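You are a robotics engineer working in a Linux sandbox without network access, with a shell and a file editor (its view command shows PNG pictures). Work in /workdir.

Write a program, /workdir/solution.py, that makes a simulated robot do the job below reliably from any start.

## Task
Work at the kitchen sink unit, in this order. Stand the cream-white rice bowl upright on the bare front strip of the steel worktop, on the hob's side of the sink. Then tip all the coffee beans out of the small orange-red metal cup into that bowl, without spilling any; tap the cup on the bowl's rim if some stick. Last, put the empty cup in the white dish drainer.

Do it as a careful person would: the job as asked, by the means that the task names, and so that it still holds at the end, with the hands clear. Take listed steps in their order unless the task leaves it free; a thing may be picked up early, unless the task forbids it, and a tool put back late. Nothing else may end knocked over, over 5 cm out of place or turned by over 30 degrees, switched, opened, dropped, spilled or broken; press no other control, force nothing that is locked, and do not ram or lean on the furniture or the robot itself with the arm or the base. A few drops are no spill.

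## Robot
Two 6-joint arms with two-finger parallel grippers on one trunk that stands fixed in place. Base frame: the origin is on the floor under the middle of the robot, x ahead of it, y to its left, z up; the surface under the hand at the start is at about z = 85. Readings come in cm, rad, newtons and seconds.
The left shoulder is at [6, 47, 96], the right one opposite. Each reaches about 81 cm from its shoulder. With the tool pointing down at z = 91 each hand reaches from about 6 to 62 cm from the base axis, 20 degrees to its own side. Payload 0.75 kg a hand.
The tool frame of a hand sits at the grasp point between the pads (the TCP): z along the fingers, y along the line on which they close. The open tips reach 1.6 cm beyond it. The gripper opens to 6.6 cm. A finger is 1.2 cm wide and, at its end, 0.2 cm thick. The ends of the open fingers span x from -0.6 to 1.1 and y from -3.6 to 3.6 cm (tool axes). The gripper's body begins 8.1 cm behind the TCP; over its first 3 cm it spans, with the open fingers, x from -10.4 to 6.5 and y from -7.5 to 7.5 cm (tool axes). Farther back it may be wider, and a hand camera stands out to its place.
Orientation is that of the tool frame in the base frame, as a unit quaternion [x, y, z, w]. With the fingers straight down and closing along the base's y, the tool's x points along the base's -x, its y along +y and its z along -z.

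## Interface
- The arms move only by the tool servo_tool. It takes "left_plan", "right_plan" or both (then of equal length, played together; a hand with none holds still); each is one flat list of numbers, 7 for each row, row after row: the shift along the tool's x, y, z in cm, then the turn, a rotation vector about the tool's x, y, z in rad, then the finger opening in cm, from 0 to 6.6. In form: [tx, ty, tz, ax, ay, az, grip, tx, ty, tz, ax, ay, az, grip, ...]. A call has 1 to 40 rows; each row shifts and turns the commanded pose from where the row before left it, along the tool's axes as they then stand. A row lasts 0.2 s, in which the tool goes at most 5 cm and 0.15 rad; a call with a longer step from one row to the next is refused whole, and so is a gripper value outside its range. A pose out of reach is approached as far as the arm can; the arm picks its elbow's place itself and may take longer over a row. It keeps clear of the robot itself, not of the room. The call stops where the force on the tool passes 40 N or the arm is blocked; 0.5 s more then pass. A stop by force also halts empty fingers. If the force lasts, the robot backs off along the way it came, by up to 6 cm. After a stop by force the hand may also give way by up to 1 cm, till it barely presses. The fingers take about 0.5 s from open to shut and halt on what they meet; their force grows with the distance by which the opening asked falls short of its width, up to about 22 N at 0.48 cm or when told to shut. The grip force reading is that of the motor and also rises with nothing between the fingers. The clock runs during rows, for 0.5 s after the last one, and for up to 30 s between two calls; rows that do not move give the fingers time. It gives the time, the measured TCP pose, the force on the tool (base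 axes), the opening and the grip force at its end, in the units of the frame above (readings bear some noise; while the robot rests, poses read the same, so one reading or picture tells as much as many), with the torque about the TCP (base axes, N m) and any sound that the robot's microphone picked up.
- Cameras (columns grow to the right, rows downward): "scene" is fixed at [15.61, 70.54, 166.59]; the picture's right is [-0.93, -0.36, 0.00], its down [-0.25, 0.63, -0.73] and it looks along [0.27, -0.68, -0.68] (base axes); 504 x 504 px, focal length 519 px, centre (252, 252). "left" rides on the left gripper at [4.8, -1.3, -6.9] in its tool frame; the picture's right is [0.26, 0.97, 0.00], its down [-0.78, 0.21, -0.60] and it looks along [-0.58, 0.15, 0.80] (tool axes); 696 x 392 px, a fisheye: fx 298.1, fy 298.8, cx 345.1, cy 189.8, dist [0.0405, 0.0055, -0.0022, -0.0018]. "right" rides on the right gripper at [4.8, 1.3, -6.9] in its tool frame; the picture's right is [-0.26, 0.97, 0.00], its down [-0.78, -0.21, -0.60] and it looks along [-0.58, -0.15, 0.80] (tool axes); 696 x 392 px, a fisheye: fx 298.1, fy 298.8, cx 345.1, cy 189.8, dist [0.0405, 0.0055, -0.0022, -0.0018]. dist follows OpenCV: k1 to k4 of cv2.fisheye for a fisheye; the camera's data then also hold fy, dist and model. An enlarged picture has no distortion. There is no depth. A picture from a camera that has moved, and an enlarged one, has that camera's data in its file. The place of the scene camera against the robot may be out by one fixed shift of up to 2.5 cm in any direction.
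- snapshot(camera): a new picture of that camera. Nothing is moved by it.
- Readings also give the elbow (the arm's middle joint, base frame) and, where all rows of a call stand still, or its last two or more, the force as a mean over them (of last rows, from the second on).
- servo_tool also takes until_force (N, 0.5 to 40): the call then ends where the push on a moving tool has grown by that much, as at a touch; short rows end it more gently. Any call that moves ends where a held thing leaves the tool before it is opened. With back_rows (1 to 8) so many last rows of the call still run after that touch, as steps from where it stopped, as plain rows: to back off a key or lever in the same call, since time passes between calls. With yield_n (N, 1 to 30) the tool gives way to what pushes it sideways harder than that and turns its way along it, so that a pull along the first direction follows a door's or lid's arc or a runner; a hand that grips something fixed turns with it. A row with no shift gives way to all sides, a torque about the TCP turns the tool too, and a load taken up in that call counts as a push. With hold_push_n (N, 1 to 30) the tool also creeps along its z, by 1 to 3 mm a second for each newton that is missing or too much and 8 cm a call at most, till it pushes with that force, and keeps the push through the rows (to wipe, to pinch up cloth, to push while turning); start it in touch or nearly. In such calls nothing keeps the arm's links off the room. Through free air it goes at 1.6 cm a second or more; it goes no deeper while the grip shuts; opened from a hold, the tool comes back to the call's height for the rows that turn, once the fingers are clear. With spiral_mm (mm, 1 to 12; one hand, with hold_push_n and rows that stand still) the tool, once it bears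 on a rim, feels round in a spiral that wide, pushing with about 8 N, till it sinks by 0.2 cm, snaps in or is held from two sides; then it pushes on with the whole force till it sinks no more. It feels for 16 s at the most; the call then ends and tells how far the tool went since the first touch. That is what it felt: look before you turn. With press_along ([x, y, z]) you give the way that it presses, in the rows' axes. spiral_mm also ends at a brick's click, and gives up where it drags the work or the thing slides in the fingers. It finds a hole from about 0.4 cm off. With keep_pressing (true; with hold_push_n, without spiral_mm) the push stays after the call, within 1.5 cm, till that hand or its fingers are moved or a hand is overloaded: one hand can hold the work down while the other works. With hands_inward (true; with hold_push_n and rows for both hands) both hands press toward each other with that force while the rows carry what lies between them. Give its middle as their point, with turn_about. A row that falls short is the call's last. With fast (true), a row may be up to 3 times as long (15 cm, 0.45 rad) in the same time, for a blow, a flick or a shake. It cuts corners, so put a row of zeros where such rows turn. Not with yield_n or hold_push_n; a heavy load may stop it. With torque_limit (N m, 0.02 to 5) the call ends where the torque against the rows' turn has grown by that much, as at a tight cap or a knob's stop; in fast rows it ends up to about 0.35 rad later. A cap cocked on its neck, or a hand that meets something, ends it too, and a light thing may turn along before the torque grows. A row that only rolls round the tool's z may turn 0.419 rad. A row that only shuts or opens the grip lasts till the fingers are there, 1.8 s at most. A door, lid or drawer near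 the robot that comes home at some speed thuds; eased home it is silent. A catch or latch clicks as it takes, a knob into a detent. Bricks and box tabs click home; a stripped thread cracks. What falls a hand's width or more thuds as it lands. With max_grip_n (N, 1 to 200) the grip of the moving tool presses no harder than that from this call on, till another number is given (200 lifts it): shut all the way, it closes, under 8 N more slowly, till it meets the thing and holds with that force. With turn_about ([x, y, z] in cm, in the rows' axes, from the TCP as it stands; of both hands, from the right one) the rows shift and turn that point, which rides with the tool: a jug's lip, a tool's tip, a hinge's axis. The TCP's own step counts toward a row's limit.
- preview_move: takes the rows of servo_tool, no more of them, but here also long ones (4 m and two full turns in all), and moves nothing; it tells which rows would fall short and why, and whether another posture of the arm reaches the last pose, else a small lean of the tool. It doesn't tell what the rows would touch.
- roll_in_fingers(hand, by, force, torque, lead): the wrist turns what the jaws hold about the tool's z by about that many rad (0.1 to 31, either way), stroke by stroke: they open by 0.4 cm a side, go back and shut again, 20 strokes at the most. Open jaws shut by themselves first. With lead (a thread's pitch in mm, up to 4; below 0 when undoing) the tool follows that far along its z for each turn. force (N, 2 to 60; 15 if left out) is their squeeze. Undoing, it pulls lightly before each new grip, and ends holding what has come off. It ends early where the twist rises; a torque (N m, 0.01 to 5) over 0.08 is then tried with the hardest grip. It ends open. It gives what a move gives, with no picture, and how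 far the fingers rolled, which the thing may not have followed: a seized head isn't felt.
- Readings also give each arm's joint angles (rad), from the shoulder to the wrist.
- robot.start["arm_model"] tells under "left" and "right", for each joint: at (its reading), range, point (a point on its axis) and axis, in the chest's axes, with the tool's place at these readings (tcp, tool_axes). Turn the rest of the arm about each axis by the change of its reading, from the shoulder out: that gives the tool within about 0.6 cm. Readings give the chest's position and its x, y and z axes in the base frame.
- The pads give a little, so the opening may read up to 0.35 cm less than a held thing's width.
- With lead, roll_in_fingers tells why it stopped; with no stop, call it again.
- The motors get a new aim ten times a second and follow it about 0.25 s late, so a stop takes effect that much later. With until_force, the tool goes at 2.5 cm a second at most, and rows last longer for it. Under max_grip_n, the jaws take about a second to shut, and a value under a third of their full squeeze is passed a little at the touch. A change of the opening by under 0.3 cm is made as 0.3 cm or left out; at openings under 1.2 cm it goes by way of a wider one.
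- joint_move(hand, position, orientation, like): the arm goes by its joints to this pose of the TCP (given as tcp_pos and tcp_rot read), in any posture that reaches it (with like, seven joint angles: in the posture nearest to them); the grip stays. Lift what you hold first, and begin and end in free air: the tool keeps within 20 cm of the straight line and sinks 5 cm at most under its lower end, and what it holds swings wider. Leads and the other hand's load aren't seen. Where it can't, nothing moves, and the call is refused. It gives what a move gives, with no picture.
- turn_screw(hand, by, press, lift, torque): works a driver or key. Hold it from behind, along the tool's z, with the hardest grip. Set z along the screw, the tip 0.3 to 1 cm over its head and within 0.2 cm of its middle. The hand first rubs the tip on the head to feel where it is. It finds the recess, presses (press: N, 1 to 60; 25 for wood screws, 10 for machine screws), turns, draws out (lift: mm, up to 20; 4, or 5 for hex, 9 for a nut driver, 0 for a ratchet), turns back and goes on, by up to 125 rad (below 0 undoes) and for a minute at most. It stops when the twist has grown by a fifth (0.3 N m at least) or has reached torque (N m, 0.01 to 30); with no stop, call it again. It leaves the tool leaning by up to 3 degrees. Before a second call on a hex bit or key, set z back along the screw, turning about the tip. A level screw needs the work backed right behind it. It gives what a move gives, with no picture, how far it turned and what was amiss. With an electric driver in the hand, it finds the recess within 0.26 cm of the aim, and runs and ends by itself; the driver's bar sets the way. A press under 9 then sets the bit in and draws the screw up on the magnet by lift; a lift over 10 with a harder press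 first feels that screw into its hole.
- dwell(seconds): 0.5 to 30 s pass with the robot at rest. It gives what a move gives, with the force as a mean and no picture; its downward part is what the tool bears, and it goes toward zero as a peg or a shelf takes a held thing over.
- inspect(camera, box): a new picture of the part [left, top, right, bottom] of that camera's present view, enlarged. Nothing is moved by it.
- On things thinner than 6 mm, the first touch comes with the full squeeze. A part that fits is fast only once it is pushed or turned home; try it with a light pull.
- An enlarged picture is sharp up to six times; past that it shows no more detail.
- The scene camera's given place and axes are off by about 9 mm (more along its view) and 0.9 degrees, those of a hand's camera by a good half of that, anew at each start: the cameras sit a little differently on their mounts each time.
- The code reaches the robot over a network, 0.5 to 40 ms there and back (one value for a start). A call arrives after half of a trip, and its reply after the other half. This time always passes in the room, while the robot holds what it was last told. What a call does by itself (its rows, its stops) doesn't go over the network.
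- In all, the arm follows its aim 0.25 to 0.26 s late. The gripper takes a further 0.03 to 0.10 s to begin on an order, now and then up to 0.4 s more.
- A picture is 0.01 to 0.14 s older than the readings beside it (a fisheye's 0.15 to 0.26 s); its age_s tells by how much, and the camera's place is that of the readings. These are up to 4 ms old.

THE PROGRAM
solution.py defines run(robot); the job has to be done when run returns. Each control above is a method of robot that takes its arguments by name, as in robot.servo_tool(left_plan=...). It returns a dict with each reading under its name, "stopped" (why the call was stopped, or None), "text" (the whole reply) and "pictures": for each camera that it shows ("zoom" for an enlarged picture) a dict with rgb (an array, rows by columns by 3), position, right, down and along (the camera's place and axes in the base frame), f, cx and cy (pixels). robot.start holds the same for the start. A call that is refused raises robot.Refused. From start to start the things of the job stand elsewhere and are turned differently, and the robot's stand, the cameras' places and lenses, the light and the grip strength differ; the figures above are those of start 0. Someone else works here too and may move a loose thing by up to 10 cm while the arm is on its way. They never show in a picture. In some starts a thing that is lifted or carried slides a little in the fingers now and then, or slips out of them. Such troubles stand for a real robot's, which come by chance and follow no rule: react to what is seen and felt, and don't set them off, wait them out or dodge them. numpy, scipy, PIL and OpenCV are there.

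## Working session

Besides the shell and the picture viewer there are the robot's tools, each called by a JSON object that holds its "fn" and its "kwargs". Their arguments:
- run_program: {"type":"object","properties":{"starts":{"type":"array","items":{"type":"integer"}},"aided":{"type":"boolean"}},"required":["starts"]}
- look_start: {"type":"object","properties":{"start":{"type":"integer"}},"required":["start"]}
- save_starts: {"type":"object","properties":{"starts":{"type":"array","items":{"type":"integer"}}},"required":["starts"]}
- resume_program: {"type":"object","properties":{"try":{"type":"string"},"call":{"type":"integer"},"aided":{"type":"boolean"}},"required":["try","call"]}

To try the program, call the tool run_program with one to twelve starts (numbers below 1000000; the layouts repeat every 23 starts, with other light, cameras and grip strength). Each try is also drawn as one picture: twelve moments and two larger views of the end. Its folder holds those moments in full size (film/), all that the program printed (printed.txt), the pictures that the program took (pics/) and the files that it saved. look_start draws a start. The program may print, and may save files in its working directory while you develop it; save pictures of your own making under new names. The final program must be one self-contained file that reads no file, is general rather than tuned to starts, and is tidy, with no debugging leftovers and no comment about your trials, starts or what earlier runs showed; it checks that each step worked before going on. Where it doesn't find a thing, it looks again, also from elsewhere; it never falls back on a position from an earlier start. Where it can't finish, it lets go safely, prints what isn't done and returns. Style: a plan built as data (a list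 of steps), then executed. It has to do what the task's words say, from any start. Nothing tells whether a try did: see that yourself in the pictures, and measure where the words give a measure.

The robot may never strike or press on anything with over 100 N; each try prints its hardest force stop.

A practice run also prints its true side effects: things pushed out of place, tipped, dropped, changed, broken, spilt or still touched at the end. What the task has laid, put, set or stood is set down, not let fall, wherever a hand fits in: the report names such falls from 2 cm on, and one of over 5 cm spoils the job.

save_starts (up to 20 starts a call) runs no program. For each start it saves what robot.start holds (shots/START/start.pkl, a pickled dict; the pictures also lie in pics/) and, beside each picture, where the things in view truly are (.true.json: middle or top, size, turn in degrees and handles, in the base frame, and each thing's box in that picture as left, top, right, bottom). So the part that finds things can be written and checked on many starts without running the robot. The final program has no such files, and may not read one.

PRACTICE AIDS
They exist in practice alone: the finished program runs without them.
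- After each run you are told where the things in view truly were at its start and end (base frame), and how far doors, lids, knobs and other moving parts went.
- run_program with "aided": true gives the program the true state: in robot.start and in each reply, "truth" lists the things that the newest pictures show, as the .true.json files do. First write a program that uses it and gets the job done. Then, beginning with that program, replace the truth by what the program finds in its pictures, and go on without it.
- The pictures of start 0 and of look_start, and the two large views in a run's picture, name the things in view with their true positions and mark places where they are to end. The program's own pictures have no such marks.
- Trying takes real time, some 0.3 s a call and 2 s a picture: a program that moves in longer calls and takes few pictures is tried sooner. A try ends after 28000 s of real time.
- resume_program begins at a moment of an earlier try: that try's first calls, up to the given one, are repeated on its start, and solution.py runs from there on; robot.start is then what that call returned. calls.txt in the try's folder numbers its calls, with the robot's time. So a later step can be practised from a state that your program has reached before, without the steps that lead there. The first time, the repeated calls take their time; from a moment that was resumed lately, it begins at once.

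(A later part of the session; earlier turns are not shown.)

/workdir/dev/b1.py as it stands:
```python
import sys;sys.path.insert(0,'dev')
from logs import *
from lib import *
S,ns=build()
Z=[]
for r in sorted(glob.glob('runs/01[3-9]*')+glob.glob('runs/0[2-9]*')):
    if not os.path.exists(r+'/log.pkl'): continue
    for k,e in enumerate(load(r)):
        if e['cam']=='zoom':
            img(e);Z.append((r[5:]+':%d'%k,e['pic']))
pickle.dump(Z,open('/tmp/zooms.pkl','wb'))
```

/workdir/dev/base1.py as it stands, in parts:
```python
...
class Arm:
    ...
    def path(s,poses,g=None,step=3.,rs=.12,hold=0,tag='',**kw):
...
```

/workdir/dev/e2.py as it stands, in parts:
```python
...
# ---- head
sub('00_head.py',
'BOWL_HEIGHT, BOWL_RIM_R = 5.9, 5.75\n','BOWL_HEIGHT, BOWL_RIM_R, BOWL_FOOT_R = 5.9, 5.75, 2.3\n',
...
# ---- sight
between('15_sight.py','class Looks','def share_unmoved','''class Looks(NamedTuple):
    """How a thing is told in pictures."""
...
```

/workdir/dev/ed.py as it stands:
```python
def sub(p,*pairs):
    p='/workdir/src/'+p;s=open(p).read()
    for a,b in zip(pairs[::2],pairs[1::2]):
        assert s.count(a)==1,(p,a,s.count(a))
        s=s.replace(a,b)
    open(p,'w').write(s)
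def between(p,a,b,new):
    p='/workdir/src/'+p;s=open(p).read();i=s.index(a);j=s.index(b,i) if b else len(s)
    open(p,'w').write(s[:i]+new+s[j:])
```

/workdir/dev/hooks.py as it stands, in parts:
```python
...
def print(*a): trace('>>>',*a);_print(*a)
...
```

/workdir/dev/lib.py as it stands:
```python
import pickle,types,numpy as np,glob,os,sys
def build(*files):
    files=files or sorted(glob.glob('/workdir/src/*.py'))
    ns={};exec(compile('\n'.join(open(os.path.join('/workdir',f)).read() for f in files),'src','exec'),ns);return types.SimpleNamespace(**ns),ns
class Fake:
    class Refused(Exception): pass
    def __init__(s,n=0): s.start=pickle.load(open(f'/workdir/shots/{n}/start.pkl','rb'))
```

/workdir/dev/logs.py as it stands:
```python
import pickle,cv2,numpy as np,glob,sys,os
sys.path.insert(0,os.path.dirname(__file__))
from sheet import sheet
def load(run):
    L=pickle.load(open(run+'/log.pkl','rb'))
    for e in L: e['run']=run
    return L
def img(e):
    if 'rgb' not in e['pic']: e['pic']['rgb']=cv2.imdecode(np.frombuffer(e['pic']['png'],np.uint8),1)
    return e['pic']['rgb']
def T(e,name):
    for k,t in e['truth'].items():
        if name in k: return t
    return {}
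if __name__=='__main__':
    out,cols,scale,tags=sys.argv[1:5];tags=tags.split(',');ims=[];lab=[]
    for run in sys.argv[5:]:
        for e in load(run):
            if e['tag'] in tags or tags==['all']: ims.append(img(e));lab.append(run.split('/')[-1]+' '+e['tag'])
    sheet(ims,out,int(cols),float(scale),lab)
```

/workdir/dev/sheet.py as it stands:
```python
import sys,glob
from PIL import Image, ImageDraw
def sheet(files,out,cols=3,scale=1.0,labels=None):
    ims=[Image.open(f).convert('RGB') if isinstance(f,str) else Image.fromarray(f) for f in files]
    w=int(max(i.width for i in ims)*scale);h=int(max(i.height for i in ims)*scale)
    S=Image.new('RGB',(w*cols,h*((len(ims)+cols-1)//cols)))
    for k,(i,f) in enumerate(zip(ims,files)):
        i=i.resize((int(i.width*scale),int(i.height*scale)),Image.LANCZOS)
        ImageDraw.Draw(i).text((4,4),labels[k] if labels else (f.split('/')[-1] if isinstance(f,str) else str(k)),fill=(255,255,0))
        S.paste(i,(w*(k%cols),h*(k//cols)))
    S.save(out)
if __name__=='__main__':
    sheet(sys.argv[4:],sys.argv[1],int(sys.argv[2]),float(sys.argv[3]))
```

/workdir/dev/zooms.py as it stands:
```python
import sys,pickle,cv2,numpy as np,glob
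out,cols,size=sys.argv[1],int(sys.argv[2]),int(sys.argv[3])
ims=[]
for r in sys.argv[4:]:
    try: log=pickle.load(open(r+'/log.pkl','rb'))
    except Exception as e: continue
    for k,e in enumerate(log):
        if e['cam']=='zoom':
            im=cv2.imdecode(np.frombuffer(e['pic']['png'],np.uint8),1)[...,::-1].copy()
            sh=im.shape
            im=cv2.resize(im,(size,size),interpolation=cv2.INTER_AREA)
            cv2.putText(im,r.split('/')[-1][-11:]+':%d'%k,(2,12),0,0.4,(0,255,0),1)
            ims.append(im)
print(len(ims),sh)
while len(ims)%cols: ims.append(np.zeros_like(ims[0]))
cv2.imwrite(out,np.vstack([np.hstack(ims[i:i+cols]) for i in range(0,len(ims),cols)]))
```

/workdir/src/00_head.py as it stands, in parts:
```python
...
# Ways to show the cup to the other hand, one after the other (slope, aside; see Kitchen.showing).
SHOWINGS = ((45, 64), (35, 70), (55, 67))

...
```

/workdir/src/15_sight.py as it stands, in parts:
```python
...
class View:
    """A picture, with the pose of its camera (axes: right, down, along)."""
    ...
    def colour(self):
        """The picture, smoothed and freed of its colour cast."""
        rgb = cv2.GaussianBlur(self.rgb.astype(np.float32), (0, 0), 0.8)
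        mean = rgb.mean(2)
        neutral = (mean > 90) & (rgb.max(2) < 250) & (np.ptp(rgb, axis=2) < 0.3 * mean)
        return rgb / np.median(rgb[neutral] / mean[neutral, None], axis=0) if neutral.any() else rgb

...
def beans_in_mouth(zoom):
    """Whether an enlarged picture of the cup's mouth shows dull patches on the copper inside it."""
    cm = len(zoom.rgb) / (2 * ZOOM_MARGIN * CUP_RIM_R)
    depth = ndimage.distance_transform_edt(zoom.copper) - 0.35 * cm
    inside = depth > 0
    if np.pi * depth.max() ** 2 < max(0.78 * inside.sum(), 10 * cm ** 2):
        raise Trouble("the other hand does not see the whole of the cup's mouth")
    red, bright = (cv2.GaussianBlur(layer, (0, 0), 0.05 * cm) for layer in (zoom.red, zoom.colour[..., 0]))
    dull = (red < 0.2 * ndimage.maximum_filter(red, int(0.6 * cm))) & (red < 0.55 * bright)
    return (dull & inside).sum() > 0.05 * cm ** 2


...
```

{"fn": "run_program", "kwargs": {"starts": [45,46,47,48,49,50,51,52,53,54,55,56], "aided": true}}

```text
start 45: the program ran to its end; ended at 259 s after 195 calls; force stops 0; side effects: none; picture: runs/018_start45/film.png
truly, at the start (base frame, cm): rice bowl middle [56.0, 2.9, 89.0], turned 0.0 degrees; steel worktop top [37.0, -28.0, 85.0], turned 0.0 degrees; coffee bean cup middle [33.7, -15.5, 87.5], turned 158.0 degrees; dish drainer middle [59.7, 2.7, 90.1], turned 8.0 degrees; kitchen tap spout middle [63.8, 34.3, 97.7], turned to 0.0 degrees (shut -35.0, open 35.0); induction hob lower button middle [46.7, -33.2, 86.6], slid to -0.0 (shut 0.0, open 0.2); induction hob higher button middle [46.7, -37.2, 86.6], slid to -0.0 (shut 0.0, open 0.2)
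truly, at the end (base frame, cm): rice bowl middle [37.5, -35.9, 88.0], turned 1.0 degrees; steel worktop top [37.0, -28.0, 85.0], turned 0.0 degrees; coffee bean cup middle [59.4, 5.8, 88.7], turned -164.0 degrees; dish drainer middle [59.7, 2.7, 90.1], turned 8.0 degrees; kitchen light switch middle [26.3, -78.3, 122.3], turned to 5.0 degrees (shut -5.0, open 5.0); induction hob power button middle [46.7, -42.2, 86.6], slid to -0.0 (shut 0.0, open 0.2); induction hob higher button middle [46.7, -37.2, 86.6], slid to -0.0 (shut 0.0, open 0.2); induction hob lower button middle [46.7, -33.2, 86.6], slid to -0.0 (shut 0.0, open 0.2); kitchen tap spout middle [63.8, 34.3, 97.7], turned to 0.0 degrees (shut -35.0, open 35.0)
truly, parts that move: kitchen tap spout turns from -35 (shut) to 35 (open) degrees: 0 at the start, 0 to 0 on the way, 0 at the end; induction hob lower button slides from 0 (shut) to 2 (open) mm: -0 at the start, -0 to -0 on the way, -0 at the end; induction hob higher button slides from 0 (shut) to 2 (open) mm: -0 at the start, -0 to -0 on the way, -0 at the end; induction hob power button slides from 0 (shut) to 2 (open) mm: -0 at the start, -0 to -0 on the way, -0 at the end; kitchen tap lever turns from 0 (shut) to 25 (open) degrees: -0 at the start, -0 to -0 on the way, -0 at the end; kitchen tap heat collar turns from -40 (shut) to 40 (open) degrees: -0 at the start, -0 to -0 on the way, -0 at the end; kitchen light switch turns from -5 (shut) to 5 (open) degrees: 5 at the start, 5 to 5 on the way, 5 at the end
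The job is done.

start 46: the program ran to its end; ended at 256 s after 191 calls; force stops 0; side effects: none; picture: runs/018_start46/film.png
truly, at the start (base frame, cm): rice bowl middle [56.0, 2.9, 89.0], turned 0.0 degrees; steel worktop top [37.0, -28.0, 85.0], turned 0.0 degrees; coffee bean cup middle [33.0, -12.7, 87.5], turned -54.0 degrees; dish drainer middle [59.7, 2.7, 90.1], turned 8.0 degrees; induction hob lower button middle [46.7, -33.2, 86.6], slid to -0.0 (shut 0.0, open 0.2); induction hob higher button middle [46.7, -37.2, 86.6], slid to -0.0 (shut 0.0, open 0.2); kitchen tap spout middle [63.8, 34.3, 97.7], turned to 0.0 degrees (shut -35.0, open 35.0); induction hob power button middle [46.7, -42.2, 86.6], slid to -0.0 (shut 0.0, open 0.2)
truly, at the end (base frame, cm): rice bowl middle [37.5, -32.2, 88.0], turned 0.0 degrees; steel worktop top [37.0, -28.0, 85.0], turned 0.0 degrees; coffee bean cup middle [59.4, 5.9, 88.7], turned -10.0 degrees; dish drainer middle [59.7, 2.7, 90.1], turned 8.0 degrees; kitchen light switch middle [26.3, -78.3, 122.3], turned to 5.0 degrees (shut -5.0, open 5.0); induction hob power button middle [46.7, -42.2, 86.6], slid to -0.0 (shut 0.0, open 0.2); induction hob higher button middle [46.7, -37.2, 86.6], slid to -0.0 (shut 0.0, open 0.2); induction hob lower button middle [46.7, -33.2, 86.6], slid to -0.0 (shut 0.0, open 0.2); kitchen tap spout middle [63.8, 34.3, 97.7], turned to 0.0 degrees (shut -35.0, open 35.0)
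truly, parts that move: induction hob lower button slides from 0 (shut) to 2 (open) mm: -0 at the start, -0 to -0 on the way, -0 at the end; induction hob higher button slides from 0 (shut) to 2 (open) mm: -0 at the start, -0 to -0 on the way, -0 at the end; kitchen tap spout turns from -35 (shut) to 35 (open) degrees: 0 at the start, 0 to 0 on the way, 0 at the end; induction hob power button slides from 0 (shut) to 2 (open) mm: -0 at the start, -0 to -0 on the way, -0 at the end; kitchen tap lever turns from 0 (shut) to 25 (open) degrees: -0 at the start, -0 to -0 on the way, -0 at the end; kitchen tap heat collar turns from -40 (shut) to 40 (open) degrees: -0 at the start, -0 to -0 on the way, -0 at the end; kitchen light switch turns from -5 (shut) to 5 (open) degrees: 5 at the start, 5 to 5 on the way, 5 at the end
The job is done.

start 47: the program ran to its end; ended at 257 s after 193 calls; force stops 0; side effects: none; picture: runs/018_start47/film.png
truly, at the start (base frame, cm): rice bowl middle [51.0, 2.9, 89.0], turned 0.0 degrees; steel worktop top [32.0, -28.0, 85.0], turned 0.0 degrees; coffee bean cup middle [27.3, 0.9, 87.7], turned 137.0 degrees; dish drainer middle [54.7, 2.7, 90.1], turned 8.0 degrees; kitchen tap spout middle [58.8, 34.3, 97.7], turned to 0.0 degrees (shut -35.0, open 35.0); induction hob lower button middle [41.7, -33.2, 86.6], slid to -0.0 (shut 0.0, open 0.2); induction hob higher button middle [41.7, -37.2, 86.6], slid to -0.0 (shut 0.0, open 0.2); drip tub middle [54.7, 2.7, 89.6], turned 8.0 degrees; kitchen tap lever middle [70.7, 36.0, 103.6], turned to -0.0 degrees (shut 0.0, open 25.0)
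truly, at the end (base frame, cm): rice bowl middle [32.5, -28.8, 88.0], turned -55.0 degrees; steel worktop top [32.0, -28.0, 85.0], turned 0.0 degrees; coffee bean cup middle [57.0, 6.1, 88.7], turned 133.0 degrees; dish drainer middle [54.7, 2.7, 90.1], turned 8.0 degrees; induction hob power button middle [41.7, -42.2, 86.6], slid to -0.0 (shut 0.0, open 0.2); induction hob higher button middle [41.7, -37.2, 86.6], slid to -0.0 (shut 0.0, open 0.2); induction hob lower button middle [41.7, -33.2, 86.6], slid to -0.0 (shut 0.0, open 0.2); kitchen light switch middle [21.3, -78.3, 122.3], turned to 5.0 degrees (shut -5.0, open 5.0); kitchen tap spout middle [58.8, 34.3, 97.7], turned to 0.0 degrees (shut -35.0, open 35.0)
truly, parts that move: kitchen tap spout turns from -35 (shut) to 35 (open) degrees: 0 at the start, 0 to 0 on the way, 0 at the end; induction hob lower button slides from 0 (shut) to 2 (open) mm: -0 at the start, -0 to -0 on the way, -0 at the end; induction hob higher button slides from 0 (shut) to 2 (open) mm: -0 at the start, -0 to -0 on the way, -0 at the end; kitchen tap lever turns from 0 (shut) to 25 (open) degrees: -0 at the start, -0 to -0 on the way, -0 at the end; induction hob power button slides from 0 (shut) to 2 (open) mm: -0 at the start, -0 to -0 on the way, -0 at the end; window crescent latch turns from 0 (shut) to 170 (open) degrees: -0 at the start, -0 to -0 on the way, -0 at the end; kitchen tap heat collar turns from -40 (shut) to 40 (open) degrees: -0 at the start, -0 to -0 on the way, -0 at the end; kitchen light switch turns from -5 (shut) to 5 (open) degrees: 5 at the start, 5 to 5 on the way, 5 at the end
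The job is done.

start 48: the program ran to its end; ended at 263 s after 192 calls; force stops 0; side effects: none; picture: runs/018_start48/film.png
truly, at the start (base frame, cm): rice bowl middle [51.0, -7.1, 89.0], turned 0.0 degrees; steel worktop top [32.0, -38.0, 85.0], turned 0.0 degrees; coffee bean cup middle [28.2, -4.4, 87.5], turned 148.0 degrees; dish drainer middle [54.7, -7.3, 90.1], turned 8.0 degrees; kitchen tap spout middle [58.8, 24.3, 97.7], turned to 0.0 degrees (shut -35.0, open 35.0); induction hob lower button middle [41.7, -43.2, 86.6], slid to -0.0 (shut 0.0, open 0.2); dish cloth middle [68.2, 56.4, 90.5], its own corners [[60.1, 49.6, 85.3], [73.9, 48.5, 85.3], [75.7, 62.7, 88.5], [62.0, 62.8, 87.4]], 61% lying open; kitchen tap lever middle [70.7, 26.0, 103.6], turned to -0.0 degrees (shut 0.0, open 25.0); induction hob higher button middle [41.7, -47.2, 86.6], slid to -0.0 (shut 0.0, open 0.2); drip tub middle [54.7, -7.3, 89.6], turned 8.0 degrees; kitchen tap heat collar middle [74.2, 26.5, 100.4], turned to -0.0 degrees (shut -40.0, open 40.0)
truly, at the end (base frame, cm): rice bowl middle [32.3, -38.2, 88.0], turned -84.0 degrees; steel worktop top [32.0, -38.0, 85.0], turned 0.0 degrees; coffee bean cup middle [61.2, -9.2, 88.5], turned 108.0 degrees; dish drainer middle [54.7, -7.3, 90.1], turned 8.0 degrees; induction hob lower button middle [41.7, -43.2, 86.6], slid to -0.0 (shut 0.0, open 0.2); induction hob higher button middle [41.7, -47.2, 86.6], slid to -0.0 (shut 0.0, open 0.2); induction hob power button middle [41.7, -52.2, 86.6], slid to -0.0 (shut 0.0, open 0.2); kitchen tap spout middle [58.8, 24.3, 97.7], turned to 0.0 degrees (shut -35.0, open 35.0); kitchen light switch middle [21.3, -88.3, 122.3],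 turned to 5.0 degrees (shut -5.0, open 5.0)
truly, parts that move: kitchen tap spout turns from -35 (shut) to 35 (open) degrees: 0 at the start, 0 to 0 on the way, 0 at the end; induction hob lower button slides from 0 (shut) to 2 (open) mm: -0 at the start, -0 to -0 on the way, -0 at the end; kitchen tap lever turns from 0 (shut) to 25 (open) degrees: -0 at the start, -0 to -0 on the way, -0 at the end; induction hob higher button slides from 0 (shut) to 2 (open) mm: -0 at the start, -0 to -0 on the way, -0 at the end; kitchen tap heat collar turns from -40 (shut) to 40 (open) degrees: -0 at the start, -0 to -0 on the way, -0 at the end; induction hob power button slides from 0 (shut) to 2 (open) mm: -0 at the start, -0 to -0 on the way, -0 at the end; window crescent latch turns from 0 (shut) to 170 (open) degrees: -0 at the start, -0 to -0 on the way, -0 at the end; kitchen light switch turns from -5 (shut) to 5 (open) degrees: 5 at the start, 5 to 5 on the way, 5 at the end
The job is done.

start 49: the program ran to its end; ended at 251 s after 190 calls; force stops 0; side effects: none; picture: runs/018_start49/film.png
truly, at the start (base frame, cm): rice bowl middle [56.0, 2.9, 89.0], turned 0.0 degrees; steel worktop top [37.0, -28.0, 85.0], turned 0.0 degrees; coffee bean cup middle [33.8, -0.7, 87.5], turned -176.0 degrees; dish drainer middle [59.7, 2.7, 90.1], turned 8.0 degrees; induction hob lower button middle [46.7, -33.2, 86.6], slid to -0.0 (shut 0.0, open 0.2); induction hob higher button middle [46.7, -37.2, 86.6], slid to -0.0 (shut 0.0, open 0.2); induction hob power button middle [46.7, -42.2, 86.6], slid to -0.0 (shut 0.0, open 0.2); drip tub middle [59.7, 2.7, 89.6], turned 8.0 degrees
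truly, at the end (base frame, cm): rice bowl middle [37.6, -28.5, 88.0], turned 10.0 degrees; steel worktop top [37.0, -28.0, 85.0], turned 0.0 degrees; coffee bean cup middle [59.1, 3.6, 88.6], turned -139.0 degrees; dish drainer middle [59.7, 2.7, 90.1], turned 8.0 degrees; kitchen light switch middle [26.3, -78.3, 122.3], turned to 5.0 degrees (shut -5.0, open 5.0); induction hob power button middle [46.7, -42.2, 86.6], slid to -0.0 (shut 0.0, open 0.2); induction hob higher button middle [46.7, -37.2, 86.6], slid to -0.0 (shut 0.0, open 0.2); induction hob lower button middle [46.7, -33.2, 86.6], slid to -0.0 (shut 0.0, open 0.2)
truly, parts that move: induction hob lower button slides from 0 (shut) to 2 (open) mm: -0 at the start, -0 to -0 on the way, -0 at the end; induction hob higher button slides from 0 (shut) to 2 (open) mm: -0 at the start, -0 to -0 on the way, -0 at the end; induction hob power button slides from 0 (shut) to 2 (open) mm: -0 at the start, -0 to -0 on the way, -0 at the end; kitchen tap spout turns from -35 (shut) to 35 (open) degrees: 0 at the start, 0 to 0 on the way, 0 at the end; kitchen tap lever turns from 0 (shut) to 25 (open) degrees: -0 at the start, -0 to -0 on the way, -0 at the end; kitchen light switch turns from -5 (shut) to 5 (open) degrees: 5 at the start, 5 to 5 on the way, 5 at the end
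The job is done.

start 50: the program ran to its end; ended at 249 s after 191 calls; force stops 0; side effects: none; picture: runs/018_start50/film.png
truly, at the start (base frame, cm): rice bowl middle [56.0, -2.1, 89.0], turned 0.0 degrees; steel worktop top [37.0, -33.0, 85.0], turned 0.0 degrees; coffee bean cup middle [33.6, -4.1, 87.5], turned 123.0 degrees; dish drainer middle [59.7, -2.3, 90.1], turned 8.0 degrees; induction hob lower button middle [46.7, -38.2, 86.6], slid to -0.0 (shut 0.0, open 0.2); induction hob higher button middle [46.7, -42.2, 86.6], slid to -0.0 (shut 0.0, open 0.2); kitchen tap spout middle [63.8, 29.3, 97.7], turned to 0.0 degrees (shut -35.0, open 35.0); induction hob power button middle [46.7, -47.2, 86.6], slid to -0.0 (shut 0.0, open 0.2); drip tub middle [59.7, -2.3, 89.6], turned 8.0 degrees
truly, at the end (base frame, cm): rice bowl middle [37.4, -33.6, 88.0], turned -47.0 degrees; steel worktop top [37.0, -33.0, 85.0], turned 0.0 degrees; coffee bean cup middle [59.3, -2.3, 88.6], turned 127.0 degrees; dish drainer middle [59.3, -2.0, 90.1], turned 8.0 degrees; induction hob higher button middle [46.7, -42.2, 86.6], slid to -0.0 (shut 0.0, open 0.2); induction hob power button middle [46.7, -47.2, 86.6], slid to -0.0 (shut 0.0, open 0.2); induction hob lower button middle [46.7, -38.2, 86.6], slid to -0.0 (shut 0.0, open 0.2); kitchen light switch middle [26.3, -83.3, 122.3], turned to 5.0 degrees (shut -5.0, open 5.0)
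truly, parts that move: induction hob lower button slides from 0 (shut) to 2 (open) mm: -0 at the start, -0 to -0 on the way, -0 at the end; induction hob higher button slides from 0 (shut) to 2 (open) mm: -0 at the start, -0 to -0 on the way, -0 at the end; kitchen tap spout turns from -35 (shut) to 35 (open) degrees: 0 at the start, 0 to 0 on the way, 0 at the end; induction hob power button slides from 0 (shut) to 2 (open) mm: -0 at the start, -0 to -0 on the way, -0 at the end; kitchen tap lever turns from 0 (shut) to 25 (open) degrees: -0 at the start, -0 to -0 on the way, -0 at the end; kitchen tap heat collar turns from -40 (shut) to 40 (open) degrees: -0 at the start, -0 to -0 on the way, -0 at the end; kitchen light switch turns from -5 (shut) to 5 (open) degrees: 5 at the start, 5 to 5 on the way, 5 at the end
The job is done.

start 51: the program ran to its end; ended at 242 s after 188 calls; force stops 0; side effects: none; picture: runs/018_start51/film.png
truly, at the start (base frame, cm): rice bowl middle [51.0, -2.1, 89.0], turned 0.0 degrees; steel worktop top [32.0, -33.0, 85.0], turned 0.0 degrees; coffee bean cup middle [27.0, -13.0, 87.7], turned -117.0 degrees; dish drainer middle [54.7, -2.3, 90.1], turned 8.0 degrees; induction hob lower button middle [41.7, -38.2, 86.6], slid to -0.0 (shut 0.0, open 0.2); kitchen tap spout middle [58.8, 29.3, 97.7], turned to 0.0 degrees (shut -35.0, open 35.0); induction hob higher button middle [41.7, -42.2, 86.6], slid to -0.0 (shut 0.0, open 0.2); drip tub middle [54.7, -2.3, 89.6], turned 8.0 degrees; induction hob power button middle [41.7, -47.2, 86.6], slid to -0.0 (shut 0.0, open 0.2)
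truly, at the end (base frame, cm): rice bowl middle [32.4, -33.0, 88.0], turned -62.0 degrees; steel worktop top [32.0, -33.0, 85.0], turned 0.0 degrees; coffee bean cup middle [60.5, -1.4, 88.6], turned -137.0 degrees; dish drainer middle [54.7, -2.3, 90.1], turned 8.0 degrees; induction hob higher button middle [41.7, -42.2, 86.6], slid to -0.0 (shut 0.0, open 0.2); induction hob power button middle [41.7, -47.2, 86.6], slid to -0.0 (shut 0.0, open 0.2); induction hob lower button middle [41.7, -38.2, 86.6], slid to -0.0 (shut 0.0, open 0.2); kitchen light switch middle [21.3, -83.3, 122.3], turned to 5.0 degrees (shut -5.0, open 5.0); kitchen tap spout middle [58.8, 29.3, 97.7], turned to 0.0 degrees (shut -35.0, open 35.0)
truly, parts that move: induction hob lower button slides from 0 (shut) to 2 (open) mm: -0 at the start, -0 to -0 on the way, -0 at the end; kitchen tap spout turns from -35 (shut) to 35 (open) degrees: 0 at the start, 0 to 0 on the way, 0 at the end; induction hob higher button slides from 0 (shut) to 2 (open) mm: -0 at the start, -0 to -0 on the way, -0 at the end; induction hob power button slides from 0 (shut) to 2 (open) mm: -0 at the start, -0 to -0 on the way, -0 at the end; kitchen tap lever turns from 0 (shut) to 25 (open) degrees: -0 at the start, -0 to -0 on the way, -0 at the end; window crescent latch turns from 0 (shut) to 170 (open) degrees: -0 at the start, -0 to -0 on the way, -0 at the end; kitchen tap heat collar turns from -40 (shut) to 40 (open) degrees: -0 at the start, -0 to -0 on the way, -0 at the end; kitchen light switch turns from -5 (shut) to 5 (open) degrees: 5 at the start, 5 to 5 on the way, 5 at the end
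The job is done.

start 52: the program ran to its end; ended at 335 s after 244 calls; force stops 0; side effects: none; picture: runs/018_start52/film.png
truly, at the start (base frame, cm): rice bowl middle [56.0, -7.1, 89.0], turned 0.0 degrees; steel worktop top [37.0, -38.0, 85.0], turned 0.0 degrees; coffee bean cup middle [32.7, -1.5, 87.7], turned -11.0 degrees; dish drainer middle [59.7, -7.3, 90.1], turned 8.0 degrees; induction hob lower button middle [46.7, -43.2, 86.6], slid to -0.0 (shut 0.0, open 0.2); drip tub middle [59.7, -7.3, 89.6], turned 8.0 degrees; induction hob higher button middle [46.7, -47.2, 86.6], slid to -0.0 (shut 0.0, open 0.2); kitchen tap spout middle [63.8, 24.3, 97.7], turned to 0.0 degrees (shut -35.0, open 35.0)
truly, at the end (base frame, cm): rice bowl middle [37.7, -38.1, 88.0], turned 6.0 degrees; steel worktop top [37.0, -38.0, 85.0], turned 0.0 degrees; coffee bean cup middle [64.0, -7.0, 88.6], turned -22.0 degrees; dish drainer middle [59.7, -7.3, 90.1], turned 8.0 degrees; induction hob lower button middle [46.7, -43.2, 86.6], slid to -0.0 (shut 0.0, open 0.2); induction hob higher button middle [46.7, -47.2, 86.6], slid to -0.0 (shut 0.0, open 0.2); induction hob power button middle [46.7, -52.2, 86.6], slid to -0.0 (shut 0.0, open 0.2); kitchen light switch middle [26.3, -88.3, 122.3], turned to 5.0 degrees (shut -5.0, open 5.0)
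truly, parts that move: induction hob lower button slides from 0 (shut) to 2 (open) mm: -0 at the start, -0 to -0 on the way, -0 at the end; induction hob higher button slides from 0 (shut) to 2 (open) mm: -0 at the start, -0 to -0 on the way, -0 at the end; kitchen tap spout turns from -35 (shut) to 35 (open) degrees: 0 at the start, 0 to 0 on the way, 0 at the end; induction hob power button slides from 0 (shut) to 2 (open) mm: -0 at the start, -0 to -0 on the way, -0 at the end; kitchen tap lever turns from 0 (shut) to 25 (open) degrees: -0 at the start, -0 to -0 on the way, -0 at the end; kitchen tap heat collar turns from -40 (shut) to 40 (open) degrees: -0 at the start, -0 to -0 on the way, -0 at the end; window crescent latch turns from 0 (shut) to 170 (open) degrees: -0 at the start, -0 to -0 on the way, -0 at the end; kitchen light switch turns from -5 (shut) to 5 (open) degrees: 5 at the start, 5 to 5 on the way, 5 at the end
The job is done.

start 53: the program ran to its end; ended at 245 s after 190 calls; force stops 0; side effects: none; picture: runs/018_start53/film.png
truly, at the start (base frame, cm): rice bowl middle [51.0, -2.1, 89.0], turned 0.0 degrees; steel worktop top [32.0, -33.0, 85.0], turned 0.0 degrees; coffee bean cup middle [26.9, -8.2, 87.8], turned -113.0 degrees; dish drainer middle [54.7, -2.3, 90.1], turned 8.0 degrees; induction hob lower button middle [41.7, -38.2, 86.6], slid to -0.0 (shut 0.0, open 0.2); kitchen tap spout middle [58.8, 29.3, 97.7], turned to 0.0 degrees (shut -35.0, open 35.0); induction hob higher button middle [41.7, -42.2, 86.6], slid to -0.0 (shut 0.0, open 0.2); induction hob power button middle [41.7, -47.2, 86.6], slid to -0.0 (shut 0.0, open 0.2); drip tub middle [54.7, -2.3, 89.6], turned 8.0 degrees
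truly, at the end (base frame, cm): rice bowl middle [32.4, -33.1, 88.0], turned -59.0 degrees; steel worktop top [32.0, -33.0, 85.0], turned 0.0 degrees; coffee bean cup middle [61.3, -4.2, 88.5], turned -148.0 degrees; dish drainer middle [54.7, -2.3, 90.1], turned 8.0 degrees; induction hob higher button middle [41.7, -42.2, 86.6], slid to -0.0 (shut 0.0, open 0.2); induction hob power button middle [41.7, -47.2, 86.6], slid to -0.0 (shut 0.0, open 0.2); induction hob lower button middle [41.7, -38.2, 86.6], slid to -0.0 (shut 0.0, open 0.2); kitchen light switch middle [21.3, -83.3, 122.3], turned to 5.0 degrees (shut -5.0, open 5.0); kitchen tap spout middle [58.8, 29.3, 97.7], turned to 0.0 degrees (shut -35.0, open 35.0)
truly, parts that move: induction hob lower button slides from 0 (shut) to 2 (open) mm: -0 at the start, -0 to -0 on the way, -0 at the end; kitchen tap spout turns from -35 (shut) to 35 (open) degrees: 0 at the start, 0 to 0 on the way, 0 at the end; induction hob higher button slides from 0 (shut) to 2 (open) mm: -0 at the start, -0 to -0 on the way, -0 at the end; induction hob power button slides from 0 (shut) to 2 (open) mm: -0 at the start, -0 to -0 on the way, -0 at the end; kitchen tap lever turns from 0 (shut) to 25 (open) degrees: -0 at the start, -0 to -0 on the way, -0 at the end; kitchen tap heat collar turns from -40 (shut) to 40 (open) degrees: -0 at the start, -0 to -0 on the way, -0 at the end; window crescent latch turns from 0 (shut) to 170 (open) degrees: -0 at the start, -0 to -0 on the way, -0 at the end; kitchen light switch turns from -5 (shut) to 5 (open) degrees: 5 at the start, 5 to 5 on the way, 5 at the end
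The job is done.

start 54: the program ran to its end; ended at 260 s after 193 calls; force stops 0; side effects: none; picture: runs/018_start54/film.png
truly, at the start (base frame, cm): rice bowl middle [56.0, 2.9, 89.0], turned 0.0 degrees; steel worktop top [37.0, -28.0, 85.0], turned 0.0 degrees; coffee bean cup middle [32.6, -16.5, 87.7], turned -137.0 degrees; dish drainer middle [59.7, 2.7, 90.1], turned 8.0 degrees; induction hob lower button middle [46.7, -33.2, 86.6], slid to -0.0 (shut 0.0, open 0.2); induction hob higher button middle [46.7, -37.2, 86.6], slid to -0.0 (shut 0.0, open 0.2); kitchen tap spout middle [63.8, 34.3, 97.7], turned to 0.0 degrees (shut -35.0, open 35.0)
truly, at the end (base frame, cm): rice bowl middle [37.7, -36.0, 88.0], turned -1.0 degrees; steel worktop top [37.0, -28.0, 85.0], turned 0.0 degrees; coffee bean cup middle [59.3, 4.0, 88.6], turned -100.0 degrees; dish drainer middle [59.7, 2.7, 90.1], turned 8.0 degrees; kitchen light switch middle [26.3, -78.3, 122.3], turned to 5.0 degrees (shut -5.0, open 5.0); induction hob power button middle [46.7, -42.2, 86.6], slid to -0.0 (shut 0.0, open 0.2); induction hob higher button middle [46.7, -37.2, 86.6], slid to -0.0 (shut 0.0, open 0.2); induction hob lower button middle [46.7, -33.2, 86.6], slid to -0.0 (shut 0.0, open 0.2); kitchen tap spout middle [63.8, 34.3, 97.7], turned to 0.0 degrees (shut -35.0, open 35.0)
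truly, parts that move: induction hob lower button slides from 0 (shut) to 2 (open) mm: -0 at the start, -0 to -0 on the way, -0 at the end; induction hob higher button slides from 0 (shut) to 2 (open) mm: -0 at the start, -0 to -0 on the way, -0 at the end; kitchen tap spout turns from -35 (shut) to 35 (open) degrees: 0 at the start, 0 to 0 on the way, 0 at the end; induction hob power button slides from 0 (shut) to 2 (open) mm: -0 at the start, -0 to -0 on the way, -0 at the end; kitchen tap lever turns from 0 (shut) to 25 (open) degrees: -0 at the start, -0 to -0 on the way, -0 at the end; kitchen tap heat collar turns from -40 (shut) to 40 (open) degrees: -0 at the start, -0 to -0 on the way, -0 at the end; kitchen light switch turns from -5 (shut) to 5 (open) degrees: 5 at the start, 5 to 5 on the way, 5 at the end
The job is done.

start 55: the program ran to its end; ended at 251 s after 190 calls; force stops 0; side effects: none; picture: runs/018_start55/film.png
truly, at the start (base frame, cm): rice bowl middle [56.0, -2.1, 89.0], turned 0.0 degrees; steel worktop top [37.0, -33.0, 85.0], turned 0.0 degrees; coffee bean cup middle [31.6, -4.0, 87.8], turned 94.0 degrees; dish drainer middle [59.7, -2.3, 90.1], turned 8.0 degrees; induction hob lower button middle [46.7, -38.2, 86.6], slid to -0.0 (shut 0.0, open 0.2); induction hob higher button middle [46.7, -42.2, 86.6], slid to -0.0 (shut 0.0, open 0.2); kitchen tap spout middle [63.8, 29.3, 97.7], turned to 0.0 degrees (shut -35.0, open 35.0); induction hob power button middle [46.7, -47.2, 86.6], slid to -0.0 (shut 0.0, open 0.2)
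truly, at the end (base frame, cm): rice bowl middle [37.6, -33.2, 88.0], turned -3.0 degrees; steel worktop top [37.0, -33.0, 85.0], turned 0.0 degrees; coffee bean cup middle [62.3, -1.8, 88.6], turned 94.0 degrees; dish drainer middle [59.7, -2.3, 90.1], turned 8.0 degrees; induction hob higher button middle [46.7, -42.2, 86.6], slid to -0.0 (shut 0.0, open 0.2); induction hob power button middle [46.7, -47.2, 86.6], slid to -0.0 (shut 0.0, open 0.2); induction hob lower button middle [46.7, -38.2, 86.6], slid to -0.0 (shut 0.0, open 0.2)
truly, parts that move: induction hob lower button slides from 0 (shut) to 2 (open) mm: -0 at the start, -0 to -0 on the way, -0 at the end; induction hob higher button slides from 0 (shut) to 2 (open) mm: -0 at the start, -0 to -0 on the way, -0 at the end; kitchen tap spout turns from -35 (shut) to 35 (open) degrees: 0 at the start, 0 to 0 on the way, 0 at the end; induction hob power button slides from 0 (shut) to 2 (open) mm: -0 at the start, -0 to -0 on the way, -0 at the end; kitchen tap lever turns from 0 (shut) to 25 (open) degrees: -0 at the start, -0 to -0 on the way, -0 at the end; kitchen tap heat collar turns from -40 (shut) to 40 (open) degrees: -0 at the start, -0 to -0 on the way, -0 at the end; window crescent latch turns from 0 (shut) to 170 (open) degrees: -0 at the start, -0 to -0 on the way, -0 at the end
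The job is done.

start 56: the program ran to its end; ended at 267 s after 196 calls; force stops 0; side effects: none; picture: runs/018_start56/film.png
truly, at the start (base frame, cm): rice bowl middle [51.0, 2.9, 89.0], turned 0.0 degrees; steel worktop top [32.0, -28.0, 85.0], turned 0.0 degrees; coffee bean cup middle [29.3, 6.6, 87.5], turned -16.0 degrees; dish drainer middle [54.7, 2.7, 90.1], turned 8.0 degrees; kitchen tap spout middle [58.8, 34.3, 97.7], turned to 0.0 degrees (shut -35.0, open 35.0); induction hob lower button middle [41.7, -33.2, 86.6], slid to -0.0 (shut 0.0, open 0.2); drip tub middle [54.7, 2.7, 89.6], turned 8.0 degrees; induction hob higher button middle [41.7, -37.2, 86.6], slid to -0.0 (shut 0.0, open 0.2); kitchen tap lever middle [70.7, 36.0, 103.6], turned to -0.0 degrees (shut 0.0, open 25.0)
truly, at the end (base frame, cm): rice bowl middle [32.4, -27.9, 88.0], turned -32.0 degrees; steel worktop top [32.0, -28.0, 85.0], turned 0.0 degrees; coffee bean cup middle [57.4, 4.8, 88.6], turned -13.0 degrees; dish drainer middle [54.7, 2.7, 90.1], turned 8.0 degrees; induction hob power button middle [41.7, -42.2, 86.6], slid to -0.0 (shut 0.0, open 0.2); induction hob higher button middle [41.7, -37.2, 86.6], slid to -0.0 (shut 0.0, open 0.2); kitchen light switch middle [21.3, -78.3, 122.3], turned to 5.0 degrees (shut -5.0, open 5.0); induction hob lower button middle [41.7, -33.2, 86.6], slid to -0.0 (shut 0.0, open 0.2); kitchen tap spout middle [58.8, 34.3, 97.7], turned to 0.0 degrees (shut -35.0, open 35.0)
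truly, parts that move: kitchen tap spout turns from -35 (shut) to 35 (open) degrees: 0 at the start, 0 to 0 on the way, 0 at the end; induction hob lower button slides from 0 (shut) to 2 (open) mm: -0 at the start, -0 to -0 on the way, -0 at the end; induction hob higher button slides from 0 (shut) to 2 (open) mm: -0 at the start, -0 to -0 on the way, -0 at the end; kitchen tap lever turns from 0 (shut) to 25 (open) degrees: -0 at the start, -0 to -0 on the way, -0 at the end; induction hob power button slides from 0 (shut) to 2 (open) mm: -0 at the start, -0 to -0 on the way, -0 at the end; window crescent latch turns from 0 (shut) to 170 (open) degrees: -0 at the start, -0 to -0 on the way, -0 at the end; kitchen tap heat collar turns from -40 (shut) to 40 (open) degrees: -0 at the start, -0 to -0 on the way, -0 at the end; kitchen light switch turns from -5 (shut) to 5 (open) degrees: 5 at the start, 5 to 5 on the way, 5 at the end
The job is done.
```

```bash
cd /workdir; python3 dev/zooms.py /tmp/z.png 7 230 runs/018*; for r in runs/018*; do echo $r $(grep -h "TOUCH\|BEANS_IN_CUP\|UNMOVED" $r/trace.txt | tr -s ' ' | tr '\n' ' '); grep -h "HELD bowl" $r/trace.txt | tr -s ' ' | sed 's/\[ /[/g' | awk '{printf "   %s", $0} END{print ""}' | sed 's/HELD bowl//g' | cut -c1-220; done
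```

```text
13 (696, 696, 3)
runs/018_start45 TOUCH -0.39 BEANS_IN_CUP False UNMOVED 0.73 TOUCH -0.48
     [-0.06 -5.2 0.64] lean 21 tilt 1 mid [52.92 0.98 99.81] true [53.0, 0.1, 99.9] 1     [-0.22 -5.28 0.85] lean 20 tilt 3 mid [36.34 -35.92 99.37] true [35.9, -36.7, 99.5] 3
runs/018_start46 TOUCH -0.20 BEANS_IN_CUP False UNMOVED 0.60 TOUCH -0.05
     [-0.02 -5.17 0.67] lean 21 tilt 1 mid [53.83 -0.03 101.23] true [53.4, 0.5, 101.2] 2     [-0.08 -5.19 0.71] lean 20 tilt 3 mid [36.15 -33.47 99.46] true [36.1, -33.1, 99.5] 3
runs/018_start47 TOUCH 0.01 BEANS_IN_CUP False UNMOVED 0.60 TOUCH 0.21
     [0.24 -5.31 0.34] lean 18 tilt 4 mid [51.11 0.65 101.23] true [49.9, 1.5, 100.9] 4     [0.34 -5.13 0.24] lean 18 tilt 5 mid [31.28 -29.33 99.98] true [30.7, -28.6, 99.8] 4
runs/018_start48 TOUCH -0.19 BEANS_IN_CUP False UNMOVED 0.71 TOUCH -0.34
     [0.27 -5.25 0.75] lean 19 tilt 3 mid [48.75 -7.56 100.98] true [49.9, -8.4, 101.1] 3     [0.25 -5.23 0.75] lean 19 tilt 4 mid [30.24 -36.76 99.69] true [31.1, -37.2, 99.7] 4
runs/018_start49 TOUCH -0.42 BEANS_IN_CUP False UNMOVED 0.64 TOUCH -0.15
     [0.26 -5.29 1.08] lean 20 tilt 3 mid [53.91 0.28 101.21] true [53.7, 0.6, 101.2] 2     [0.15 -5.45 1.42] lean 19 tilt 3 mid [36.39 -29.52 98.85] true [36.3, -29.4, 99.0] 3
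runs/018_start50 TOUCH 0.21 BEANS_IN_CUP False UNMOVED 0.67 TOUCH 0.46
     [0.14 -5.33 0.19] lean 18 tilt 3 mid [54.2 -4.07 102.87] true [54.7, -3.6, 102.4] 3     [-0.07 -5.25 0.25] lean 21 tilt 2 mid [34.79 -33.49 99.81] true [35.7, -33.0, 99.4] 3
runs/018_start51 TOUCH -0.10 BEANS_IN_CUP False UNMOVED 0.63 TOUCH -0.02
     [0.21 -5.36 0.92] lean 19 tilt 2 mid [49.46 -2.13 100.91] true [49.9, -3.4, 100.8] 1     [0.17 -5.25 0.94] lean 18 tilt 4 mid [31.01 -31.81 99.45] true [30.9, -32.5, 99.3] 2
runs/018_start52 TOUCH -0.17 BEANS_IN_CUP True BEANS_IN_CUP False UNMOVED 0.62 TOUCH -0.06
     [0.07 -5.4 0.77] lean 19 tilt 2 mid [55.25 -7.9 101.19] true [54.7, -8.3, 101.3] 2     [-0.23 -5.3 0.84] lean 20 tilt 3 mid [36.46 -38.77 99.42] true [35.9, -39.1, 99.4] 3
runs/018_start53 TOUCH -0.68 BEANS_IN_CUP False UNMOVED 0.58 TOUCH -0.45
     [0.15 -5.49 1.09] lean 18 tilt 3 mid [49.75 -2.97 100.95] true [49.6, -3.2, 101.5] 2     [0.15 -5.53 1.12] lean 18 tilt 5 mid [30.91 -33. 99.34] true [30.8, -32.7, 99.7] 3
runs/018_start54 TOUCH -0.30 BEANS_IN_CUP False UNMOVED 0.49 TOUCH -0.39
     [0. -5.26 0.92] lean 20 tilt 2 mid [53.92 0.31 101.28] true [53.4, 0.6, 101.5] 2     [-0.03 -5.2 0.76] lean 20 tilt 3 mid [36.27 -37.12 99.45] true [36.1, -36.9, 99.6] 4
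runs/018_start55 TOUCH -0.06 BEANS_IN_CUP False UNMOVED 0.68 TOUCH -0.19
     [0.19 -5.14 0.55] lean 19 tilt 2 mid [55.3 -3.45 101.64] true [54.7, -3.4, 101.5] 2     [0.18 -5.14 0.57] lean 19 tilt 4 mid [36.64 -34.11 99.52] true [36.1, -34.1, 99.4] 3
runs/018_start56 TOUCH -0.22 BEANS_IN_CUP False UNMOVED 0.67 TOUCH -0.43
     [-0.09 -5.24 0.9 ] lean 20 tilt 3 mid [50.01 1.59 100.44] true [48.9, 2.6, 100.6] 4     [-0.2 -5.23 0.72] lean 21 tilt 6 mid [30.95 -28.47 99.79] true [30.5, -27.8, 99.7] 4
```

View /tmp/z.png

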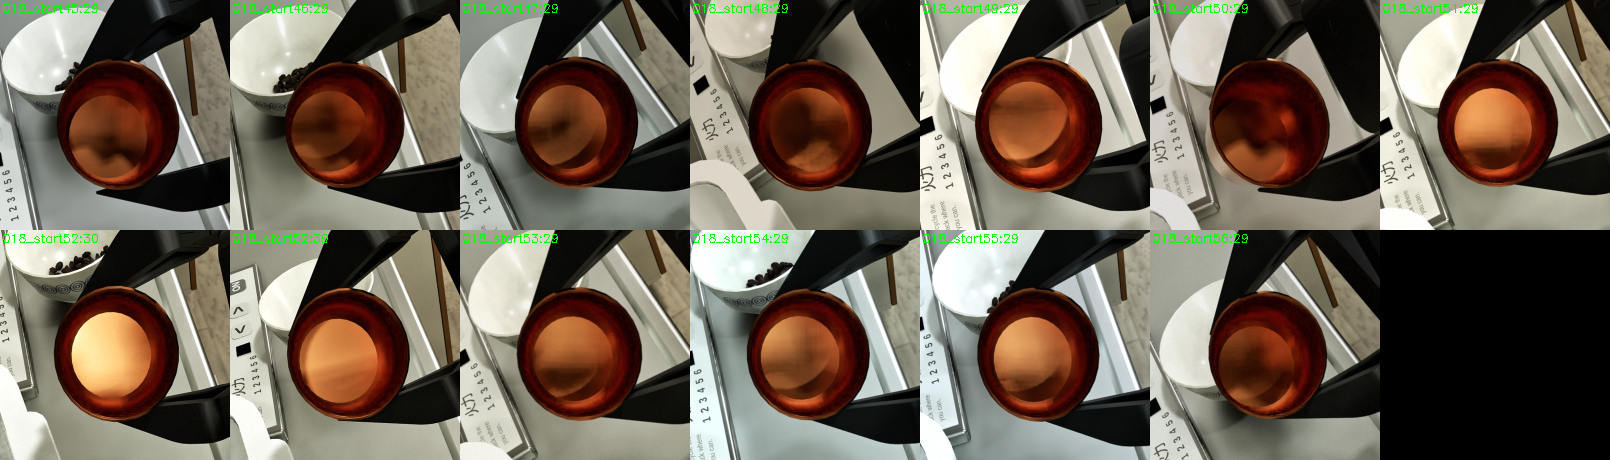

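```bash
cd /workdir; python3 dev/b1.py; cd dev; cat > b7.py <<'EOF'
from b3 import *
Z=pickle.load(open('/tmp/zooms.pkl','rb'));ims=[];lab=[]
nd=S.ndimage
for n,p in Z:
    z=S.View(p);cm = len(z.rgb) / (2 * S.ZOOM_MARGIN * S.CUP_RIM_R)
    d=nd.distance_transform_edt(z.copper);ins=d>0.35*cm
    red, bright = (cv2.GaussianBlur(layer, (0, 0), 0.05 * cm) for layer in (z.red, z.colour[..., 0]))
    dull = (red < 0.2 * nd.maximum_filter(red, int(0.6 * cm))) & (red < 0.55 * bright)&ins
    w=nd.distance_transform_edt(dull).max()/cm
    if dull.sum():
        print(n,'area %.2f'%(dull.sum()/cm**2),'half width %.2f'%w)
        im=(255*(z.rgb/255)**0.6).astype(np.uint8);im[dull&~nd.binary_erosion(dull,iterations=2)]=(0,255,0);ims.append(im[130:-130,130:-130]);lab.append(n)
from sheet import sheet
sheet(ims[-10:],'/tmp/s.png',5,0.7,lab[-10:])
EOF
python3 b7.py
```

```text
015_start2:27 area 10.54 half width 0.35
015_start2:35 area 10.24 half width 0.31
015_start2:43 area 2.45 half width 0.28
015_start20:27 area 6.95 half width 0.38
015_start20:35 area 6.36 half width 0.33
015_start20:43 area 1.09 half width 0.26
015_start20:51 area 0.88 half width 0.24
015_start7:27 area 9.45 half width 0.32
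015_start7:35 area 6.67 half width 0.36
015_start7:43 area 3.62 half width 0.26
015_start7:51 area 1.44 half width 0.21
017_start13:42 area 0.03 half width 0.06
017_start2:29 area 0.43 half width 0.18
017_start2:38 area 1.68 half width 0.41
017_start20:29 area 2.23 half width 0.26
017_start44:29 area 2.31 half width 0.22
017_start44:38 area 1.13 half width 0.23
018_start52:30 area 0.17 half width 0.14
```

View /tmp/s.png

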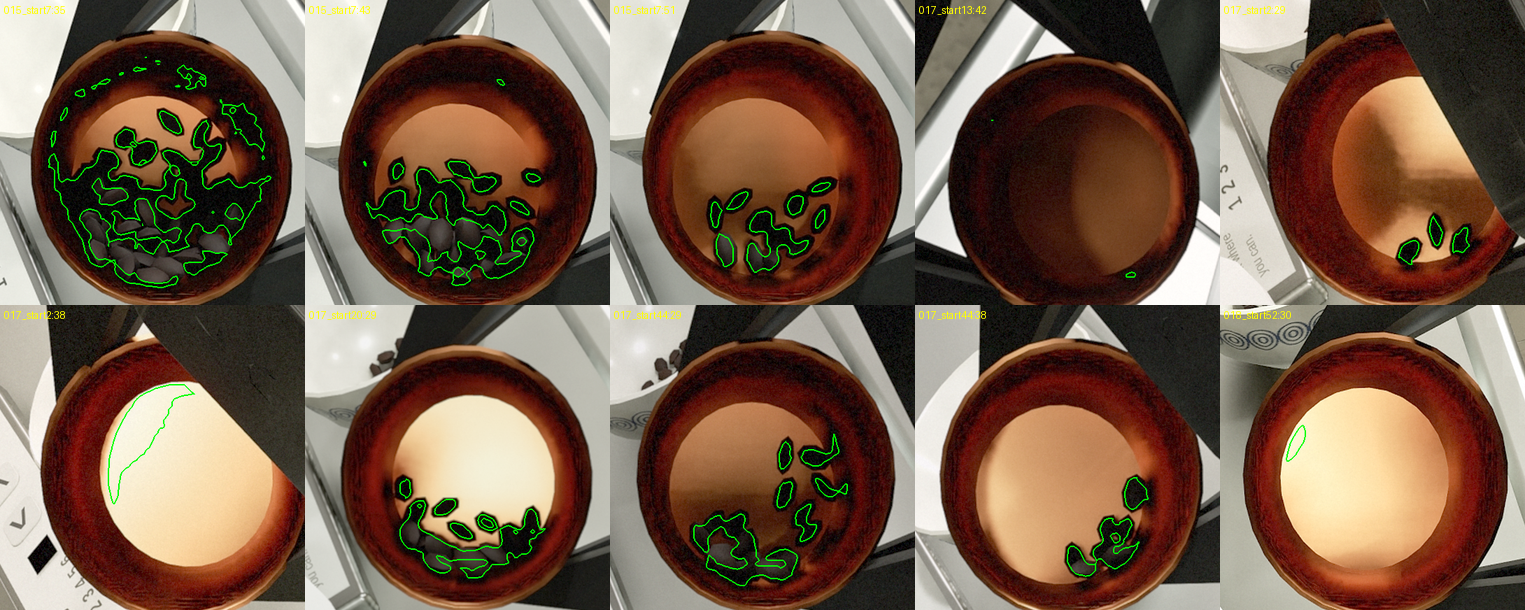

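```bash
cd /workdir/dev; python3 - <<'EOF'
from ed import *
sub('15_sight.py','''& (red < 0.55 * bright)
''','''& (red < 0.55 * bright) & (bright < 130)
''','shows dull patches on the copper','shows dark, dull patches on the copper')
sub('00_head.py','((45, 64), (35, 70), (55, 67))','((45, 61), (35, 67), (55, 64))')
EOF
cat > b8.py <<'EOF'
from b3 import *
for r in sorted(glob.glob('/workdir/runs/01[2-8]*')):
    if not os.path.exists(r+'/log.pkl'): continue
    L=load(r);out=[]
    for name,stop in (('rice bowl','take_bowl/check_grip'),('bean cup','take_cup/check_grip'),('drainer','zzz')):
        P=[]
        for e in L:
            if e['tag'].startswith(stop) or (name!='drainer' and e['tag'].startswith({'rice bowl':'stand','bean cup':'pour'}[name])): break
            if T(e,name): P.append(T(e,name)['centre'])
        P=np.array(P)
        if len(P) and np.ptp(P,axis=0)[:2].max()>0.25: out.append((name,P[0],P[-1],np.argmax(np.abs(P-P[0]).max(1)>0.15)))
    P=np.array([T(e,'rice bowl')['centre'] for e in L if e['tag'].startswith(('take_cup','pour','empty','stow','check'))])
    if len(P) and np.ptp(P,axis=0).max()>0.25: out.append(('bowl later',P[0],P[-1]))
    if out: print(r[14:],out)
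EOF
python3 b8.py; cd ..; python3 dev/logs.py /tmp/s.png 5 0.48 pour/check_grip runs/018_start4[5678] runs/018_start50
```

```text
013_start25 [('drainer', array([54.7, -7.3, 90.1]), array([54.2, -6.9, 90.1]), np.int64(30))]
014_start59 [('bowl later', array([32.7, -2.2, 88. ]), array([33.2, -2.2, 88. ]))]
015_start13 [('rice bowl', array([51. , 17.9, 89. ]), array([34. , -1.1, 88.7]), np.int64(28)), ('drainer', array([54.7, 17.7, 90.1]), array([54.3, 17.4, 90.1]), np.int64(28))]
015_start2 [('bowl later', array([ 32.6, -37.9,  88. ]), array([ 33. , -38.4,  88.4]))]
015_start20 [('bowl later', array([ 33. , -38.4,  88. ]), array([ 28.5, -38.2,  88. ]))]
015_start7 [('bowl later', array([ 32.6, -33.3,  88. ]), array([ 32.9, -33.2,  88. ]))]
017_start44 [('drainer', array([54.7, -2.3, 90.1]), array([54.7, -1.9, 90.1]), np.int64(51))]
018_start50 [('drainer', array([59.7, -2.3, 90.1]), array([59.3, -2. , 90.1]), np.int64(33))]
```

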